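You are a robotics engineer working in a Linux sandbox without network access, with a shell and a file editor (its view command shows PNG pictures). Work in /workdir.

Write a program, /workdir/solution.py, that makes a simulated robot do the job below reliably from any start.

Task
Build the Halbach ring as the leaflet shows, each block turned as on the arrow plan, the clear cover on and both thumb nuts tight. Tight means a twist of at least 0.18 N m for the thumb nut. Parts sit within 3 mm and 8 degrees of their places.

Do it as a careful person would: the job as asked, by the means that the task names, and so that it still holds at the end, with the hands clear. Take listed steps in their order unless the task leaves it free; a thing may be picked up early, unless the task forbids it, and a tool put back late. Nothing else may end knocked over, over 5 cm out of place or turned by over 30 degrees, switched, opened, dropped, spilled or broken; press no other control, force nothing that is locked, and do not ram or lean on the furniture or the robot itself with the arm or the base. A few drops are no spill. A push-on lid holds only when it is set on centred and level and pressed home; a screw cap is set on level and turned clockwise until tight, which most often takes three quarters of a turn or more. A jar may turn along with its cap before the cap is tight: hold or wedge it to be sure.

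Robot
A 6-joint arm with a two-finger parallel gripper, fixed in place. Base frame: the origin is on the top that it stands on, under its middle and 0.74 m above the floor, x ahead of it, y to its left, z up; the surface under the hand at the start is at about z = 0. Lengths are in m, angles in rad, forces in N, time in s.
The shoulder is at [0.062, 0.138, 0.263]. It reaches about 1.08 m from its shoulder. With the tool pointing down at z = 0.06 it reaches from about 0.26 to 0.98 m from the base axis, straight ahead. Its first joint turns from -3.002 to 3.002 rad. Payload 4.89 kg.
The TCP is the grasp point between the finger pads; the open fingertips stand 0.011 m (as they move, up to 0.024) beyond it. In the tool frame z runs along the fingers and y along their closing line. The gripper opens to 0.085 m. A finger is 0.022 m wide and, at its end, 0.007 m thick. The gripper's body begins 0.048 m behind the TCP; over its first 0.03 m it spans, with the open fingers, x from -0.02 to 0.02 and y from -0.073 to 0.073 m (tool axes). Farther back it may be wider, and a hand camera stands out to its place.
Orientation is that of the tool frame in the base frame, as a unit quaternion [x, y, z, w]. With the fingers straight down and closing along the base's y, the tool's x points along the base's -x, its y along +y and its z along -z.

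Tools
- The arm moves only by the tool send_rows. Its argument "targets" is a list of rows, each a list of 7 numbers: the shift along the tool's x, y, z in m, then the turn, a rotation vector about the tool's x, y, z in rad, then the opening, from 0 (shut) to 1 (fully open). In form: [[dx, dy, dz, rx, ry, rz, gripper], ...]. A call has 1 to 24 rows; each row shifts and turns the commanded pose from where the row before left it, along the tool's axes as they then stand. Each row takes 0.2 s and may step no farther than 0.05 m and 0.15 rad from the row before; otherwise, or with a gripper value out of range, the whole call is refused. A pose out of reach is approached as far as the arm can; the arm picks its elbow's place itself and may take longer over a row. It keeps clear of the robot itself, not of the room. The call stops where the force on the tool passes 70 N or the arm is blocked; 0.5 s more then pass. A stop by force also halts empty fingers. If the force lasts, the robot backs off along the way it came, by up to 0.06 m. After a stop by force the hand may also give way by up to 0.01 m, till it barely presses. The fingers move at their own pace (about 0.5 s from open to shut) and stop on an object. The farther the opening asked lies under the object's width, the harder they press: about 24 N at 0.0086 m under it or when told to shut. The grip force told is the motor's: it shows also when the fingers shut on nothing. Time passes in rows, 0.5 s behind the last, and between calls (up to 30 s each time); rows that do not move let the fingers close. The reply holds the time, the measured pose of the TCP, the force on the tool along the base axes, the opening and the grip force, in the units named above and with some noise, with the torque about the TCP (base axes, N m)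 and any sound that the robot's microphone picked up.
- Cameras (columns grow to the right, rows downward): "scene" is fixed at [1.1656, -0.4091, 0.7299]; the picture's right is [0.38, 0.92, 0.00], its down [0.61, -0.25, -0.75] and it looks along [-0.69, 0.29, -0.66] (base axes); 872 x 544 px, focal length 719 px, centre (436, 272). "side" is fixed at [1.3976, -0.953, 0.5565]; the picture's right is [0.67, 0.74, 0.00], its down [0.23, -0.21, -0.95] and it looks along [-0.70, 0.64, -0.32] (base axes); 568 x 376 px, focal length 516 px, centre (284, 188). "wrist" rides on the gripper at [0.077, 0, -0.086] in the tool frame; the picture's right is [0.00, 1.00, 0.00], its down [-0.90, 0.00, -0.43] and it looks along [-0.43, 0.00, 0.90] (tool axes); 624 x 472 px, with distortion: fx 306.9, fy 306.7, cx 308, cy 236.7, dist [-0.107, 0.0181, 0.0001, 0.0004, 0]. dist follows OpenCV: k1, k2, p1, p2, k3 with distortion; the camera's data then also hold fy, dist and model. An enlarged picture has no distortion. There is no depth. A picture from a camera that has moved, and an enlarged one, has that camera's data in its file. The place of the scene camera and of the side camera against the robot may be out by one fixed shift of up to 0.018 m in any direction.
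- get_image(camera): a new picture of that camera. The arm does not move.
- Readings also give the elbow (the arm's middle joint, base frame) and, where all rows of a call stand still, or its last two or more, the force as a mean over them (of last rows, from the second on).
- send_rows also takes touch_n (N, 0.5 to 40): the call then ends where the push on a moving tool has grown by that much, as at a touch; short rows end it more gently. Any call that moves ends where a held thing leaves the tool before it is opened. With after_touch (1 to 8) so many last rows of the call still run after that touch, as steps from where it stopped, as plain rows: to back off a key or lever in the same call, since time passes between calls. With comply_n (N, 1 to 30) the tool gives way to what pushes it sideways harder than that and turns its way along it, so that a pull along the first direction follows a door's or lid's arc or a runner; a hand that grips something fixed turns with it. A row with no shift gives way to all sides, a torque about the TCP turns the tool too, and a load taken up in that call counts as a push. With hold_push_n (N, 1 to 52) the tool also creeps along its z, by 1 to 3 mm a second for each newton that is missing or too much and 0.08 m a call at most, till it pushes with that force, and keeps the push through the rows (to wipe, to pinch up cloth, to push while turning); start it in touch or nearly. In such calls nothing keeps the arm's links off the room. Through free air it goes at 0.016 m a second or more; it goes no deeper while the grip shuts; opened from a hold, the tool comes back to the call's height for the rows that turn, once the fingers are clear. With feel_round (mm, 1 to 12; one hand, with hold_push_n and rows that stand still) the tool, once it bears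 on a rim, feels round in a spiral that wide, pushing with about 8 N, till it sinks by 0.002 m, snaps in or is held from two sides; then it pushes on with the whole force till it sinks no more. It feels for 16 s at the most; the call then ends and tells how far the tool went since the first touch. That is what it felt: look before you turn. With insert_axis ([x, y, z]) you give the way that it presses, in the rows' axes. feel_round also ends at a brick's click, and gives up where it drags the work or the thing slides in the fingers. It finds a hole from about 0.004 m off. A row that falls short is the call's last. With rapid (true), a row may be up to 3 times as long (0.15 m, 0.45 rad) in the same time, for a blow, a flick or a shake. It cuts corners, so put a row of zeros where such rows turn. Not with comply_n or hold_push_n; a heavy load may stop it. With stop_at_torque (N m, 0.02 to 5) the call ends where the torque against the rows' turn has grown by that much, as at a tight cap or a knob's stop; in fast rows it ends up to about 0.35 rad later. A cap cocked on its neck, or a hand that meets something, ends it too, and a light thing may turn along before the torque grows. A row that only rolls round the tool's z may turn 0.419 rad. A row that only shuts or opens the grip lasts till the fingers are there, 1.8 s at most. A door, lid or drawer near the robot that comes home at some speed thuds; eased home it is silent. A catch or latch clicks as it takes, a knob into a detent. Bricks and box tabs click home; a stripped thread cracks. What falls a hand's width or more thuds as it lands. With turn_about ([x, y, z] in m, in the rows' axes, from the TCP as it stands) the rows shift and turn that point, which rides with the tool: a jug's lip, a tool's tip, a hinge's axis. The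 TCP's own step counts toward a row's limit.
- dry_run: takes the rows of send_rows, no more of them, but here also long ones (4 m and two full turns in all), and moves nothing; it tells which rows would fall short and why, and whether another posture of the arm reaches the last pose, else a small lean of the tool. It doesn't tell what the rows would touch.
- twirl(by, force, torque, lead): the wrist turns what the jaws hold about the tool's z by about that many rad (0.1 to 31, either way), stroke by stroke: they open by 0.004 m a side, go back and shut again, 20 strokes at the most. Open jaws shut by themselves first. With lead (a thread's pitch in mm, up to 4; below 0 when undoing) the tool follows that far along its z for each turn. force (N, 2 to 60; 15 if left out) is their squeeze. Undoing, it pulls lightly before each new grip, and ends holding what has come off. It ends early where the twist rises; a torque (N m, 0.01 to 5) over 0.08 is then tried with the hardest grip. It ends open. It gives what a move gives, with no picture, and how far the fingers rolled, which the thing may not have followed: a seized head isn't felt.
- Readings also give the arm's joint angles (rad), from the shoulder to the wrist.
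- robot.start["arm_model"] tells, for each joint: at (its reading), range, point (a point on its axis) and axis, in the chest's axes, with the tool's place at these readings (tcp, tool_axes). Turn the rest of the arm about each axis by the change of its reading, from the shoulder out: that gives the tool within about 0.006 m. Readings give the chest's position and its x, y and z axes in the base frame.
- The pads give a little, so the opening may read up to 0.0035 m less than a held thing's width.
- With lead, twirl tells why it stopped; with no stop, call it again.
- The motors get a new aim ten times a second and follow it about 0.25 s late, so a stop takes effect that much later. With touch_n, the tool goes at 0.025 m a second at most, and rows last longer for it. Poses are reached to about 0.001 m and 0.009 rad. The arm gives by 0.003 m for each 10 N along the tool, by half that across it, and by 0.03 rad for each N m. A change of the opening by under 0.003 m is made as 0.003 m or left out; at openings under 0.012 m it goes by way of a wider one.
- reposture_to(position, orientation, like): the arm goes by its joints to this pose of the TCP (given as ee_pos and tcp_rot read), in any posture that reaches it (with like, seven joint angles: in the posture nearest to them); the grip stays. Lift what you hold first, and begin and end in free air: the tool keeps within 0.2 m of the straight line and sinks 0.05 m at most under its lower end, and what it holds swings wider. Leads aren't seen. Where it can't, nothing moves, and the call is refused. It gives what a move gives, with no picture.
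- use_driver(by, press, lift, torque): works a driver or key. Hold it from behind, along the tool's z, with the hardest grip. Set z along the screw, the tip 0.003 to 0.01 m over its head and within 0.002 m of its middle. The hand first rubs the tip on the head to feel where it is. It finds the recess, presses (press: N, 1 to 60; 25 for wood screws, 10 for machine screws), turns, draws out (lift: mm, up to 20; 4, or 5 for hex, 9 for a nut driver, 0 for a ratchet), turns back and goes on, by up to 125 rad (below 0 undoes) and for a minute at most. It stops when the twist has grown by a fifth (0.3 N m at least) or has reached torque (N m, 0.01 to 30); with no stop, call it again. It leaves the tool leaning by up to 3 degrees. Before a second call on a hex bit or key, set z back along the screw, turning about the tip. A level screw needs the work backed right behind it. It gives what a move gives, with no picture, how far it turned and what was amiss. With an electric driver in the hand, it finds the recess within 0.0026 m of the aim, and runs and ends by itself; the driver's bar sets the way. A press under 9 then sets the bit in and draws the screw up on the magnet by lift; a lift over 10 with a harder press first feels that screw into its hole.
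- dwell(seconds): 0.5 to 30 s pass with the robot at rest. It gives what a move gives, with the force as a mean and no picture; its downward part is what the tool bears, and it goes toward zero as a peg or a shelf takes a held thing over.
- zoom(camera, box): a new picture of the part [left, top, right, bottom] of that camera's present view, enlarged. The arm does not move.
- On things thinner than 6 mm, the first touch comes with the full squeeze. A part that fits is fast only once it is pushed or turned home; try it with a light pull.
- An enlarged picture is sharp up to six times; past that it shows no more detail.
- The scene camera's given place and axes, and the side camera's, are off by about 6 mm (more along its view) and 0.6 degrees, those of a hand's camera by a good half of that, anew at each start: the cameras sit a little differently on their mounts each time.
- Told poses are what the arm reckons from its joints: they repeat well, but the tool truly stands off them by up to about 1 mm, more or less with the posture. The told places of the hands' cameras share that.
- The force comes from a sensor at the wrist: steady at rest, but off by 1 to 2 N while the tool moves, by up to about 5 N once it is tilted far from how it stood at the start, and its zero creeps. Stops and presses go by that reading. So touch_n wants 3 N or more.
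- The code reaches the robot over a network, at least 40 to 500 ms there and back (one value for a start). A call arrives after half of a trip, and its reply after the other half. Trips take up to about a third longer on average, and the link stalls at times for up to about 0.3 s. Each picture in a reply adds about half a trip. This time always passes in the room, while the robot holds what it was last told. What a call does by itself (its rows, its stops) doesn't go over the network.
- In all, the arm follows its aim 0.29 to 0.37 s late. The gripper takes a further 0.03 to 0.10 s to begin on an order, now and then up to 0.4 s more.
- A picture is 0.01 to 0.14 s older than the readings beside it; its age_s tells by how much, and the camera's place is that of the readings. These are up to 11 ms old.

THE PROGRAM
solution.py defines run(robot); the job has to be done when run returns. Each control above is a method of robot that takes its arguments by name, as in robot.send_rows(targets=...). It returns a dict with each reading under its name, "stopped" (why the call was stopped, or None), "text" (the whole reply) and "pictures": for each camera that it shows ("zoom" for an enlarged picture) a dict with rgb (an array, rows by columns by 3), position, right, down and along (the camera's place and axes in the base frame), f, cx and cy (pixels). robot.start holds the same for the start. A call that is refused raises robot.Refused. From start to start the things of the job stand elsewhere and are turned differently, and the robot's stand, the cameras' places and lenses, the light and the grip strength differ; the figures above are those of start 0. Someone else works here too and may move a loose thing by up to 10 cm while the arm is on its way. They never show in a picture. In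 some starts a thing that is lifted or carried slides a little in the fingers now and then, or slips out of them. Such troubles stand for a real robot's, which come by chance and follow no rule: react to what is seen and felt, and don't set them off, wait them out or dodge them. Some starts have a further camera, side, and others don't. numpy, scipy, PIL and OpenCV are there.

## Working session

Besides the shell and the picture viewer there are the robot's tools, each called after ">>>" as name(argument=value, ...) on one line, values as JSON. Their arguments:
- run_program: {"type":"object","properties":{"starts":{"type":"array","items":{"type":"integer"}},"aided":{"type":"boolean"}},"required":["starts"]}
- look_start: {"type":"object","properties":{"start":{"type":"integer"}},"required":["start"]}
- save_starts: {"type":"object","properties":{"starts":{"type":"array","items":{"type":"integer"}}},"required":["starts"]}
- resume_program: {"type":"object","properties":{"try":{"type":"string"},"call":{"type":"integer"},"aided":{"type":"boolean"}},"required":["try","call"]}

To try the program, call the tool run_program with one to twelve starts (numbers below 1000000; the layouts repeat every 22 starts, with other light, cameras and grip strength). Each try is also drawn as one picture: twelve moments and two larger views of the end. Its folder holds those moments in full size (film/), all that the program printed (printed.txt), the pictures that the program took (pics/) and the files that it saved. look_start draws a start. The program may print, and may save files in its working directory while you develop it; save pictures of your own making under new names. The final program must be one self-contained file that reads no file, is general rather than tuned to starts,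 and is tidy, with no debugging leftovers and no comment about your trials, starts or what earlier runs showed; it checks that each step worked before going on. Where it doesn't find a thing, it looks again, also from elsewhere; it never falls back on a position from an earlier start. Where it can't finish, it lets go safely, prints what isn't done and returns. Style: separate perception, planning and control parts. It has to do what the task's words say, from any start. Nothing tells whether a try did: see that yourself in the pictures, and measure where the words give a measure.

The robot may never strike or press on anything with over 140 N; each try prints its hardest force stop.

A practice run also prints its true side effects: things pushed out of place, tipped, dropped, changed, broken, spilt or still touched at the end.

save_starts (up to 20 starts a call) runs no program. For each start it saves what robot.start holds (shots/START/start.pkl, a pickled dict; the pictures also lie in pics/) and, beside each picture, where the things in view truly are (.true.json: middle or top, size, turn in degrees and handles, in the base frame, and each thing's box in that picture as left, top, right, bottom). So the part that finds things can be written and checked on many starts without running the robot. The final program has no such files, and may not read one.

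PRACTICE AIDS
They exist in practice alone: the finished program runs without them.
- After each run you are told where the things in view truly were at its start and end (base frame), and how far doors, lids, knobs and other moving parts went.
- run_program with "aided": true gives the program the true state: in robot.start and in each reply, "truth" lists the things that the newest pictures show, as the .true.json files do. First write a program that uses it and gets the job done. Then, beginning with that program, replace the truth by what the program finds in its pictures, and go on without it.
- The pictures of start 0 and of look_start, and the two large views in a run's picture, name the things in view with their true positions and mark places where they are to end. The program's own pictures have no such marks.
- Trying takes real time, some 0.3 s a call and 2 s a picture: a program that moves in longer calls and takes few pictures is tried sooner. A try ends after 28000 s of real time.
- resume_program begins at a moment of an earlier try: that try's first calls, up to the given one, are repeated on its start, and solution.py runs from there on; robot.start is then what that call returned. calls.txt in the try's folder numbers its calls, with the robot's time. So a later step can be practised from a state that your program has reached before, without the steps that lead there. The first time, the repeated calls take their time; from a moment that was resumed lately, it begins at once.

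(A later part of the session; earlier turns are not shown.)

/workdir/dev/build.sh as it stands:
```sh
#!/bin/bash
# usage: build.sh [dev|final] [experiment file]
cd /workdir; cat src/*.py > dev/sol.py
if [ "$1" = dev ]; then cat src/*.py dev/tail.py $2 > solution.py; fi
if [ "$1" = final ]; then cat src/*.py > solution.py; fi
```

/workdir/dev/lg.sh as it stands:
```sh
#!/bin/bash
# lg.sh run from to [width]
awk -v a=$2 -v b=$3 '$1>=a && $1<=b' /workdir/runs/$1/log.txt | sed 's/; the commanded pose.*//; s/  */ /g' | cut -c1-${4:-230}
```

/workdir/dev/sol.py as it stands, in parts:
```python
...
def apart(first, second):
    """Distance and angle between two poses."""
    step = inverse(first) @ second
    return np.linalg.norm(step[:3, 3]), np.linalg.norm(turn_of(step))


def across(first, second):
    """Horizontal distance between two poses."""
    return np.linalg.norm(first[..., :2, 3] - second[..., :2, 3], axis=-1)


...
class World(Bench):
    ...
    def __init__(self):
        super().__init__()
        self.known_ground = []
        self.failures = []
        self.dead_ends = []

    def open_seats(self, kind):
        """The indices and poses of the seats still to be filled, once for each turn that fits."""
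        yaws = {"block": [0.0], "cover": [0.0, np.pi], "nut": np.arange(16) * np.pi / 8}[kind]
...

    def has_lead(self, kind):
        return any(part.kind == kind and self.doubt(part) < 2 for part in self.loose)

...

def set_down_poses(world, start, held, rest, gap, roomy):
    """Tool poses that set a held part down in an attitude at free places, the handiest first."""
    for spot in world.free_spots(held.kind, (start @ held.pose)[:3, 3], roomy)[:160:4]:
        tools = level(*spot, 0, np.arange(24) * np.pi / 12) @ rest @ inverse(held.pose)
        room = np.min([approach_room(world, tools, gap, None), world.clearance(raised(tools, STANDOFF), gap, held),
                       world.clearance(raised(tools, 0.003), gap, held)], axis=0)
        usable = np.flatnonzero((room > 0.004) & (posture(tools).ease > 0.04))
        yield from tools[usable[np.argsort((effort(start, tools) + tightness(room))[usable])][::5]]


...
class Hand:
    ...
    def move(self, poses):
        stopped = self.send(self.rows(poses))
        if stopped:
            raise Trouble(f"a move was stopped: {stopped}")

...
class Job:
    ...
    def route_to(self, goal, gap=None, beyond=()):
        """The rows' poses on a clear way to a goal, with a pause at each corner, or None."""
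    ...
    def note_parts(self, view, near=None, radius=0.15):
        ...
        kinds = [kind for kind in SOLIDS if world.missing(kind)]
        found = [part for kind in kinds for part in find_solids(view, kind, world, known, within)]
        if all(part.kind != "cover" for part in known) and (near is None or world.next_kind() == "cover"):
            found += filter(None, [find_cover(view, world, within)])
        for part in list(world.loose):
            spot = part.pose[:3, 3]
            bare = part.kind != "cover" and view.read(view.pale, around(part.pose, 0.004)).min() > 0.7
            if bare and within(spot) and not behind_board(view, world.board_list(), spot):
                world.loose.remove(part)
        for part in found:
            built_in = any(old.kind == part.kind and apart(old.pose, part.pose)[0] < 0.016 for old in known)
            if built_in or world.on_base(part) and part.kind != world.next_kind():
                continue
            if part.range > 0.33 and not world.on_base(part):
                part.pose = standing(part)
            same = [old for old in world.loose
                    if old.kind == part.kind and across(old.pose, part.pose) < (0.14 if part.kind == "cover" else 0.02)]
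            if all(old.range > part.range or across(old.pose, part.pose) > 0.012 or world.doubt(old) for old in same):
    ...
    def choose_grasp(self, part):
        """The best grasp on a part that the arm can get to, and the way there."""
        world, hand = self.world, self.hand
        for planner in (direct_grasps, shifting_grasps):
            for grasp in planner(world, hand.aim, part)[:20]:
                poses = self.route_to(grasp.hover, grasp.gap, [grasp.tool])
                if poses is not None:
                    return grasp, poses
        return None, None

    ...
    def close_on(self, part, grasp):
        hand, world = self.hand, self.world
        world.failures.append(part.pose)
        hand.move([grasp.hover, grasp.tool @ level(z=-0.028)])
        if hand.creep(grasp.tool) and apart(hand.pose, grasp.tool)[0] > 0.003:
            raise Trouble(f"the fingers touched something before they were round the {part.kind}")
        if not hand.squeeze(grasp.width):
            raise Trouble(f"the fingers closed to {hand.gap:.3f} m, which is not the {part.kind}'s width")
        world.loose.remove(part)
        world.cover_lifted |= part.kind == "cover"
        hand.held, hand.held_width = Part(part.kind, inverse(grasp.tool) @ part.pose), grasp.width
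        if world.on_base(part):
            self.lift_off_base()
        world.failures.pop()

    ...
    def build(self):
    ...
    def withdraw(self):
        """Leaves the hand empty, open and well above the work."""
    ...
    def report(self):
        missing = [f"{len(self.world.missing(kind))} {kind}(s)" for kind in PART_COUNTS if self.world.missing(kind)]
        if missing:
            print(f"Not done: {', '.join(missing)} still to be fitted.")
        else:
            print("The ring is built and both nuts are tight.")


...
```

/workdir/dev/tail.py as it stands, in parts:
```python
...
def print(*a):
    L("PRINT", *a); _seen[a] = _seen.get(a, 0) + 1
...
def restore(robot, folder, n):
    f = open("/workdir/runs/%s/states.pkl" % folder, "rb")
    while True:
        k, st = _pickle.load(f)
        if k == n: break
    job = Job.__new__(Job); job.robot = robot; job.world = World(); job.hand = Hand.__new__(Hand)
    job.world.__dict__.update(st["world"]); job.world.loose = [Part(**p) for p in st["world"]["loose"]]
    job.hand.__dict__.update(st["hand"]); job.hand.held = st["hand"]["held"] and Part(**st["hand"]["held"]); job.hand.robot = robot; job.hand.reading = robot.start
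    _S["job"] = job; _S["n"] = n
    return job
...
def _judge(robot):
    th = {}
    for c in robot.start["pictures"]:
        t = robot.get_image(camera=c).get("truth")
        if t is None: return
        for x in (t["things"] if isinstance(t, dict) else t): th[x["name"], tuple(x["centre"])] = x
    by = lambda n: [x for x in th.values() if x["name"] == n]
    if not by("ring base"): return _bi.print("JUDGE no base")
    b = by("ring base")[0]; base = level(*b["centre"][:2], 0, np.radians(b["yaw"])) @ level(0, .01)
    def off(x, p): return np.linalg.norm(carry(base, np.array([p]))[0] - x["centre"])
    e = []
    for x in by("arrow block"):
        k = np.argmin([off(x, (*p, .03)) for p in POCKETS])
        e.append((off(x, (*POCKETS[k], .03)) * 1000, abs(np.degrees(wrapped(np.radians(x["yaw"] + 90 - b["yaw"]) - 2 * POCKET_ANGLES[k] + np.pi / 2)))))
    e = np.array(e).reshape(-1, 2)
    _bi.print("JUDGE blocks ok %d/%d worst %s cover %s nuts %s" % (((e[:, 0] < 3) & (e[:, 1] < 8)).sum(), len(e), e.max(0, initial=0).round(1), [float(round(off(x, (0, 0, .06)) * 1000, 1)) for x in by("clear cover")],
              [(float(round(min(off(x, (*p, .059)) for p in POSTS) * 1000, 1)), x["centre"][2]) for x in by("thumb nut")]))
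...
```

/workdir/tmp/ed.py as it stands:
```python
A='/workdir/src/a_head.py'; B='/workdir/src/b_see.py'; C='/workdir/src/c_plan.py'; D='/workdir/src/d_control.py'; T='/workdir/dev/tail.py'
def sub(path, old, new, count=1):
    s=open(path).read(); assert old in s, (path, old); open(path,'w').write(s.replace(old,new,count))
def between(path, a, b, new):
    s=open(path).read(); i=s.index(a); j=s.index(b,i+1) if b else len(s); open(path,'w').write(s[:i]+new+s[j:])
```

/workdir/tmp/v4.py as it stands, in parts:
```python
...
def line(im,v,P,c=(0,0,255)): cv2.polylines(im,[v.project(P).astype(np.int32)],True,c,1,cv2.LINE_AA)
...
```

View /workdir/runs/029_start61/film.png

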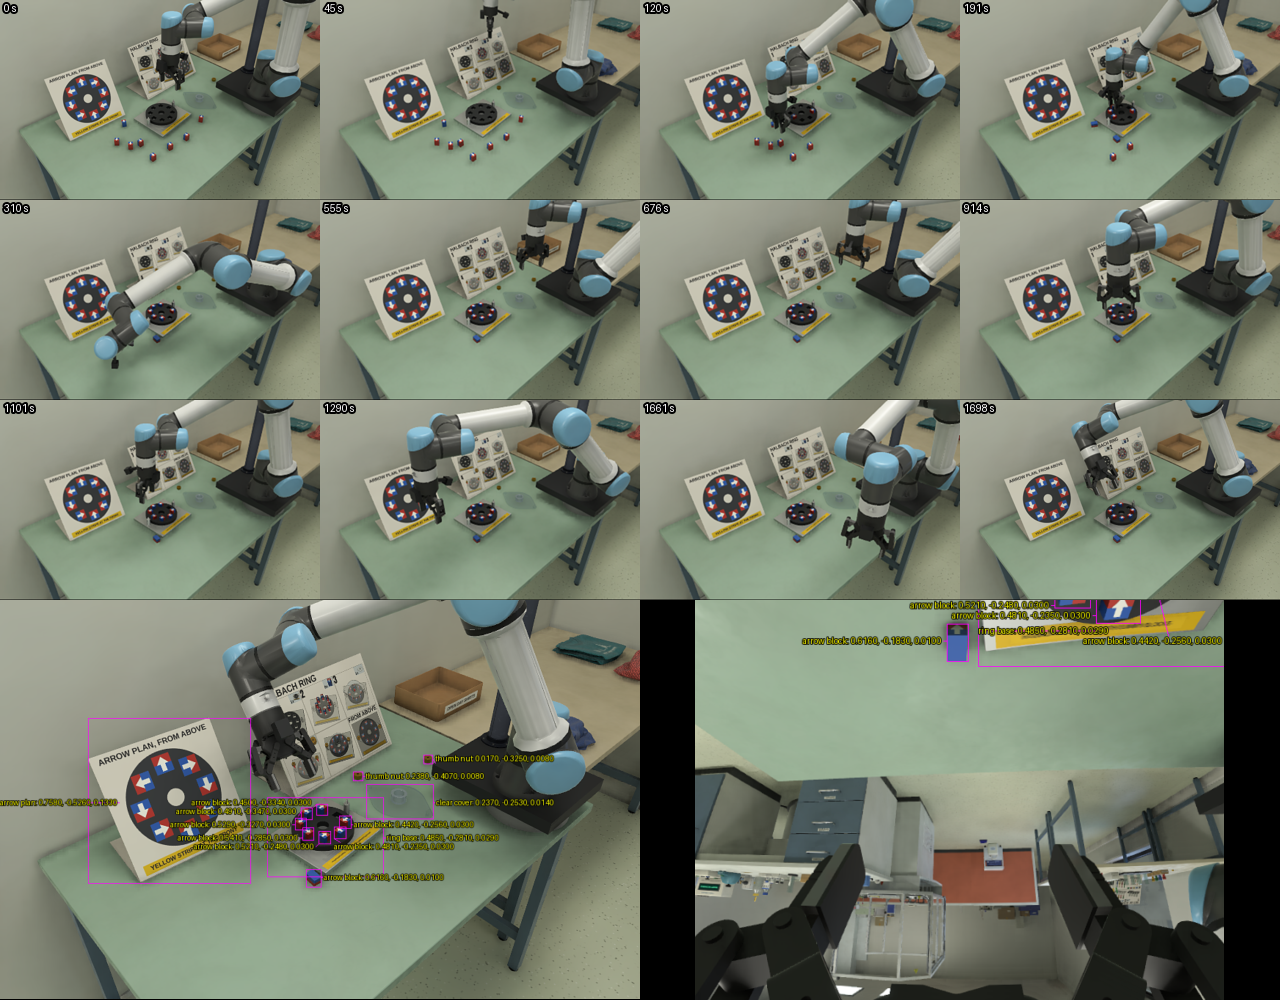

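```bash
cd /workdir; dev/lg.sh 029_start61 284 304 260; dev/lg.sh 029_start61 369 372 260;  dev/lg.sh 029_start61 438 441 260; grep "base fit" runs/029_start61/log.txt | tail -3
```

```text
284 386 36 choose_grasp block[615.6 -183.1 10.0 y-92.9 t90.0] -> (grasp[614.8 -198.5 24.5 y87.1 t138.7]SHIFT[0.0 0.0 16.0 y0.0 t0.0] n8)
285 390 36 send_rows 8 [ 612.3 -247.6 80.7] q7 0.63 F [-1.1, 0.1, 0.7] Tz -0.04 gap 0.0319 0.1 
286 390 36 zoom
286 390 36 map n(238,-407) n(19,-325) c(237,-253) b(617,-182,z10,t90)
287 390 36 zoom
287 390 36 measure_loose block[617.0 -181.8 10.0 y-95.7 t90.0] [615.6 -183.1 10.0 y-92.9 t90.0] -> (block[616.2 -182.6 10.0 y-90.9 t90.0] 0.8333)
288 390 37 choose_grasp block[616.2 -182.6 10.0 y-90.9 t90.0] -> (grasp[615.0 -197.9 27.5 y85.3 t138.7]SHIFT[0.0 0.0 16.0 y0.0 t0.0] n5)
289 393 37 send_rows 2 [ 613.9 -216.4 48.9] q7 0.69 F [-0.2, 0.0, 1.1] Tz 0.04 gap 0.0319 0.0 
290 396 37 send_rows 8 {'touch_n': 4.0} [ 614.8 -201.2 31.5] q7 0.71 F [-0.6, 0.0, 1.1] Tz 0.0 gap 0.0319 0.1 stopped in row 8: the force on the tool changed by as much as was asked; the commanded pos 
290 396 37 PRINT Setback: the fingers touched something before they were round the block.
290 396 37 > recover 
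291 397 37 send_rows 1 [ 615.4 -201. 31.6] q7 0.71 F [2.9, 0.1, 0.8] Tz 0.09 gap 0.0407 0.1 
293 399 37 send_rows 2 [ 610.4 -250.4 87.5] q7 0.66 F [-1.2, -0.1, -0.2] Tz -0.06 gap 0.041 0.1 
295 402 37 send_rows 9 [ 603.5 -172.6 240.3] q7 0.64 F [-0.3, 0.9, 0.0] Tz -0.03 gap 0.0851 0.0 
296 402 37 zoom
296 402 37 base fit [486.3 -290.3 -0.2 y-174.6 t0.0] 0.86
296 402 37 track_base -> True
296 402 38 map n(238,-407) n(19,-325) c(237,-253) b(617,-184,z10,t90)
296 402 38 > fit block
297 402 38 choose_grasp block[617.1 -184.1 10.0 y-95.7 t90.0] -> (grasp[615.6 -199.3 27.5 y84.3 t138.7]SHIFT[0.0 0.0 16.0 y0.0 t0.0] n9)
298 406 38 send_rows 9 [ 610.6 -248.6 83.4] q7 0.68 F [-0.1, -0.1, 1.2] Tz 0.06 gap 0.0319 0.0 
299 406 38 zoom
299 406 39 map n(238,-407) n(19,-325) c(237,-253) b(617,-182,z10,t90)
300 406 39 zoom
300 406 39 measure_loose block[617.2 -182.2 10.0 y-95.7 t90.0] [617.1 -184.1 10.0 y-95.7 t90.0] -> (block[616.4 -183.1 10.0 y-78.1 t90.0] 0.8571)
301 406 39 choose_grasp block[616.4 -183.1 10.0 y-78.1 t90.0] -> (grasp[615.1 -198.4 27.5 y85.3 t138.7]SHIFT[0.0 0.0 16.0 y0.0 t0.0] n5)
302 410 39 send_rows 2 [ 614. -216.6 48.4] q7 0.70 F [-1.2, 0.0, 0.4] Tz -0.04 gap 0.0319 0.0 
303 412 39 send_rows 7 {'touch_n': 4.0} [ 614.8 -201.7 31.2] q7 0.72 F [0.0, 0.2, 2.4] Tz -0.01 gap 0.0319 0.0 stopped in row 7: the force on the tool changed by as much as was asked; the commanded pos 
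303 412 39 PRINT Setback: the fingers touched something before they were round the block.
303 412 39 > recover 
304 413 39 send_rows 1 [ 615.6 -201.2 31.5] q7 0.72 F [2.0, 0.2, 1.0] Tz -0.02 gap 0.0403 0.0 
369 514 56 choose_grasp block[616.5 -183.2 10.0 y48.6 t90.0] -> (grasp[615.5 -194.5 24.5 y-94.7 t138.7]SHIFT[0.0 0.0 16.0 y0.0 t0.0] n5)
370 518 56 send_rows 2 [ 614.2 -212.8 45. ] q7 -2.44 F [-1.2, -0.4, 0.0] Tz -0.04 gap 0.0315 0.1 
371 520 56 send_rows 7 {'touch_n': 4.0} [ 615.8 -201.4 31.1] q7 -2.42 F [-1.3, 0.0, 1.2] Tz -0.06 gap 0.0315 0.1 stopped in row 7: the force on the tool changed by as much as was asked; the commanded pos 
371 520 56 PRINT Setback: the fingers touched something before they were round the block.
371 520 56 > recover 
372 522 56 send_rows 1 [ 615.6 -201.3 31.2] q7 -2.42 F [1.2, 0.6, 0.2] Tz -0.09 gap 0.0399 0.1 
438 627 75 choose_grasp block[616.3 -183.3 10.0 y44.1 t90.0] -> (grasp[615.4 -194.7 24.5 y-94.7 t138.7]SHIFT[0.0 0.0 16.0 y0.0 t0.0] n5)
439 631 75 send_rows 2 [ 614.3 -212.6 45.2] q7 -2.44 F [-1.3, 0.1, 0.6] Tz -0.04 gap 0.0308 0.0 
440 634 75 send_rows 7 {'touch_n': 4.0} [ 615.9 -200.7 31.1] q7 -2.42 F [-0.1, -0.2, 0.5] Tz -0.03 gap 0.0308 0.1 stopped in row 7: the force on the tool changed by as much as was asked; the commanded pos 
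440 634 75 PRINT Setback: the fingers touched something before they were round the block.
440 634 75 > recover 
441 635 75 send_rows 1 [ 616.1 -201. 31.4] q7 -2.42 F [0.4, -0.1, 1.3] Tz -0.03 gap 0.0395 0.1 
869  1343  192     base fit [486.1 -290.7 -0.2 y-174.5 t0.0] 0.74
937  1458  217     base fit [486.5 -290.7 -0.2 y-174.5 t0.0] 0.75
1005  1573  241     base fit [486.2 -290.6 -0.1 y-174.6 t0.0] 0.78
```

```bash
cd /workdir; cat > tmp/e16.py <<'EOF'
from ed import *
sub(C, '''        self.dead_ends = []

''', '''        self.dead_ends = []
        self.missed_grasps = []

''')
sub(C, '''    def has_lead(self, kind):''', '''    def misses_like(self, tool):
        """How often the fingers have failed to get round a part at about this place and on this closing line."""
        return sum(across(tool, old) < 0.04 and abs(tool[:3, 1] @ old[:3, 1]) > 0.95 for old in self.missed_grasps)

    def has_lead(self, kind):''')
sub(C, '''def set_down_poses(''', '''def plan_grasps(world, start, part):
    """Grasps on a part, the best first; those that are like one that has failed come last."""
    put_off = []
    for planner in (direct_grasps, shifting_grasps):
        grasps = planner(world, start, part)
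        yield from [grasp for grasp in grasps if not world.misses_like(grasp.tool)][:20]
        put_off += [grasp for grasp in grasps if world.misses_like(grasp.tool)]

    def likeness(grasp):
        alike = sum(apart(grasp.tool, old)[1] < 0.3 for old in world.missed_grasps if across(grasp.tool, old) < 0.04)
        return alike + world.misses_like(grasp.tool)

    yield from sorted(put_off, key=likeness)[:20]


def set_down_poses(''')
sub(D, '''        world, hand = self.world, self.hand
        for planner in (direct_grasps, shifting_grasps):
            for grasp in planner(world, hand.aim, part)[:20]:
                poses = self.route_to(grasp.hover, grasp.gap, [grasp.tool])
                if poses is not None:
                    return grasp, poses
        return None, None''', '''        for grasp in plan_grasps(self.world, self.hand.aim, part):
            poses = self.route_to(grasp.hover, grasp.gap, [grasp.tool])
            if poses is not None:
                return grasp, poses
        return None, None''')
sub(D, '''        world.failures.append(part.pose)
        hand.move([grasp.hover,''', '''        world.failures.append(part.pose)
        world.missed_grasps.append(grasp.tool)
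        hand.move([grasp.hover,''')
sub(D, '''        world.loose.remove(part)
        world.cover_lifted |=''', '''        world.missed_grasps.pop()
        world.loose.remove(part)
        world.cover_lifted |=''')
EOF
cd tmp && python e16.py && cd .. 
cat > dev/x_res.py <<'EOF'


def experiment(robot):
    job = restore(robot, "029_start61", 283)
    try:
        job.build()
    except Trouble as trouble:
        print(f"Giving up: {trouble!r}.")
    job.withdraw()
    job.report()
EOF
dev/lg.sh 029_start61 278 284 200; dev/build.sh dev dev/x_res.py
```

```text
278 378 35 send_rows 6 {'touch_n': 4.0} [ 480.7 -233. 73.1] q7 0.69 F [-0.3, -0.5, 1.2] Tz 0.0 gap 0.0201 23.6 stopped in row 4: the force on the tool changed by as much as was asked; the commanded po
278 378 35 lower_onto -> [481.1 -233.2 58.7 y95.0 t178.6]
278 378 35 > press_home [481.1 -233.2 58.7 y95.0 t178.6]
279 383 35 send_rows 5 {'hold_push_n': 8, 'feel_round': 3} [ 480.7 -234.4 57.4] q7 0.69 F [-1.3, 0.5, 1.3] Tz -0.03 gap 0.0201 23.8 stopped in row 5: it sank and bears again, or is held from two sides
279 383 35 press_home -> True
280 384 35 send_rows 1 [ 480.7 -234.4 57.3] q7 0.69 F [-0.8, 0.3, 0.4] Tz -0.02 gap 0.0293 0.0 
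282 386 35 send_rows 2 [ 480.9 -234.9 132.5] q7 0.69 F [-0.8, 0.3, -1.0] Tz -0.02 gap 0.0293 0.2 
283 386 35 zoom
283 386 35 measure_seated block [481.1 -234.8 30.0 y-84.7 t0.0] [486.4 -290.5 0.0 y-174.7 t0.0] -> ([480.9 -234.6 31.2 y-84.9 t0.2] True)
283 386 35 is_seated block 6 -> True
283 386 35 > fit block
284 386 36 choose_grasp block[615.6 -183.1 10.0 y-92.9 t90.0] -> (grasp[614.8 -198.5 24.5 y87.1 t138.7]SHIFT[0.0 0.0 16.0 y0.0 t0.0] n8)
```

>>> resume_program(try="029_start61", call=283, aided=true)

```text
start 61: the program crashed; ended at 397 s after 7 calls; force stops 0; side effects: ring base is still touched; picture: runs/030_start61/film.png
truly, at the start (base frame, m): ring base middle [0.485, -0.281, 0.029], turned -175.0 degrees; arrow block middle [0.511, -0.095, 0.016], turned 5.0 degrees; arrow block middle [0.363, -0.133, 0.016], turned -62.0 degrees; arrow block middle [0.764, -0.287, 0.016], turned -43.0 degrees; arrow block middle [0.734, -0.225, 0.016], turned -40.0 degrees; arrow block middle [0.665, -0.366, 0.016], turned 155.0 degrees; arrow block middle [0.69, -0.209, 0.016], turned 1.0 degrees; arrow block middle [0.608, -0.104, 0.016], turned -10.0 degrees; arrow block middle [0.705, -0.108, 0.016], turned 1.0 degrees; clear cover middle [0.237, -0.253, 0.014], turned -84.0 degrees; thumb nut middle [0.238, -0.407, 0.008], turned 118.0 degrees; thumb nut middle [0.017, -0.325, 0.008], turned 54.0 degrees; arrow plan middle [0.758, -0.526, 0.133], turned 176.0 degrees
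truly, at the end (base frame, m): ring base middle [0.485, -0.281, 0.029], turned -175.0 degrees; arrow block middle [0.541, -0.285, 0.03], turned 5.0 degrees; arrow block middle [0.443, -0.256, 0.03], turned -84.0 degrees; arrow block middle [0.491, -0.347, 0.03], turned -175.0 degrees; arrow block middle [0.616, -0.183, 0.01], turned 175.0 degrees; arrow block middle [0.481, -0.235, 0.03], turned -175.0 degrees; arrow block middle [0.529, -0.327, 0.03], turned -84.0 degrees; arrow block middle [0.521, -0.248, 0.03], turned 96.0 degrees; arrow block middle [0.45, -0.334, 0.03], turned 95.0 degrees; clear cover middle [0.237, -0.253, 0.014], turned -84.0 degrees; thumb nut middle [0.238, -0.407, 0.008], turned 118.0 degrees; thumb nut middle [0.017, -0.325, 0.008], turned 54.0 degrees; arrow plan middle [0.758, -0.526, 0.133], turned 176.0 degrees
Traceback (most recent call last):
  File "solution.py", line 2231, in build
    self.fit(kind)
    ~~~~~~~~^^^^^^
  File "solution.py", line 2295, in w
    r = fn(*a, **k)
  File "solution.py", line 2086, in fit
    index = self.place(kind)
  File "solution.py", line 2074, in place
    self.take(kind)
    ~~~~~~~~~^^^^^^
  File "solution.py", line 1951, in take
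    self.close_on(part, grasp)
    ~~~~~~~~~~~~~^^^^^^^^^^^^^
  File "solution.py", line 1966, in close_on
    raise Trouble(f"the fingers touched something before they were round the {part.kind}")
<run_path>.Trouble: the fingers touched something before they were round the block

During handling of the above exception, another exception occurred:

Traceback (most recent call last):
  File "solution.py", line 2369, in run
    (globals().get("experiment") or _run)(_Robot(robot))
    ~~~~~~~~~~~~~~~~~~~~~~~~~~~~~~~~~~~~~^^^^^^^^^^^^^^^
  File "solution.py", line 2378, in experiment
    job.build()
    ~~~~~~~~~^^
  File "solution.py", line 2235, in build
    except self.setbacks as trouble:
           ^^^^^^^^^^^^^
AttributeError: 'Job' object has no attribute 'setbacks'
```

```bash
cd /workdir; sed -i 's/job.robot = robot; job.world = World();/job.robot = robot; job.setbacks = (Trouble, robot.Refused); job.world = World();/' dev/tail.py; dev/build.sh dev dev/x_res.py
```

```text
(no output)
```

>>> resume_program(try="029_start61", call=283, aided=true)

```text
start 61: the program crashed; ended at 862 s after 279 calls; force stops 0; side effects: none; picture: runs/031_start61/film.png
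truly, at the start (base frame, m): ring base middle [0.485, -0.281, 0.029], turned -175.0 degrees; arrow block middle [0.511, -0.095, 0.016], turned 5.0 degrees; arrow block middle [0.363, -0.133, 0.016], turned -62.0 degrees; arrow block middle [0.764, -0.287, 0.016], turned -43.0 degrees; arrow block middle [0.734, -0.225, 0.016], turned -40.0 degrees; arrow block middle [0.665, -0.366, 0.016], turned 155.0 degrees; arrow block middle [0.69, -0.209, 0.016], turned 1.0 degrees; arrow block middle [0.608, -0.104, 0.016], turned -10.0 degrees; arrow block middle [0.705, -0.108, 0.016], turned 1.0 degrees; clear cover middle [0.237, -0.253, 0.014], turned -84.0 degrees; thumb nut middle [0.238, -0.407, 0.008], turned 118.0 degrees; thumb nut middle [0.017, -0.325, 0.008], turned 54.0 degrees; arrow plan middle [0.758, -0.526, 0.133], turned 176.0 degrees
truly, at the end (base frame, m): ring base middle [0.485, -0.28, 0.029], turned -175.0 degrees; arrow block middle [0.541, -0.285, 0.03], turned 5.0 degrees; arrow block middle [0.442, -0.255, 0.03], turned -85.0 degrees; arrow block middle [0.491, -0.346, 0.03], turned -175.0 degrees; arrow block middle [0.43, -0.295, 0.03], turned 5.0 degrees; arrow block middle [0.481, -0.234, 0.03], turned -175.0 degrees; arrow block middle [0.529, -0.326, 0.03], turned -84.0 degrees; arrow block middle [0.521, -0.247, 0.03], turned 96.0 degrees; arrow block middle [0.45, -0.334, 0.03], turned 95.0 degrees; clear cover middle [0.487, -0.29, 0.06], turned 5.0 degrees; thumb nut middle [0.392, -0.299, 0.059], turned 148.0 degrees; thumb nut middle [0.579, -0.281, 0.059], turned -2.0 degrees; arrow plan middle [0.758, -0.526, 0.133], turned 176.0 degrees
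1x the fingers touched something before they were round the block. | 1x the nut slipped out of the fingers. | 1x The ring is built and both nuts are tight.
Traceback (most recent call last):
  File "solution.py", line 2370, in run
    _bi.print(" | ".join("%dx %s" % (n, a[0].replace("Setback: ", "")) for a, n in _seen.items())); _judge(robot)
                                                                                                    ~~~~~~^^^^^^^
  File "solution.py", line 2353, in _judge
    t = robot.get_image(camera=c).get("truth")
        ~~~~~~~~~~~~~~~^^^^^^^^^^
Refused: no such camera
```

```bash
cd /workdir; sed -i 's/for c in robot.start\["pictures"\]:/for c in [c for c in robot.start["pictures"] if c != "zoom"] or ["wrist", "scene"]:/' dev/tail.py; dev/build.sh dev; rm -rf tmp/src_031; cp -r src tmp/src_031; du -sh runs; df -h /workdir | tail -1
```

```text
14G	runs
/dev/vda        252G   16G   66G  20% /
```

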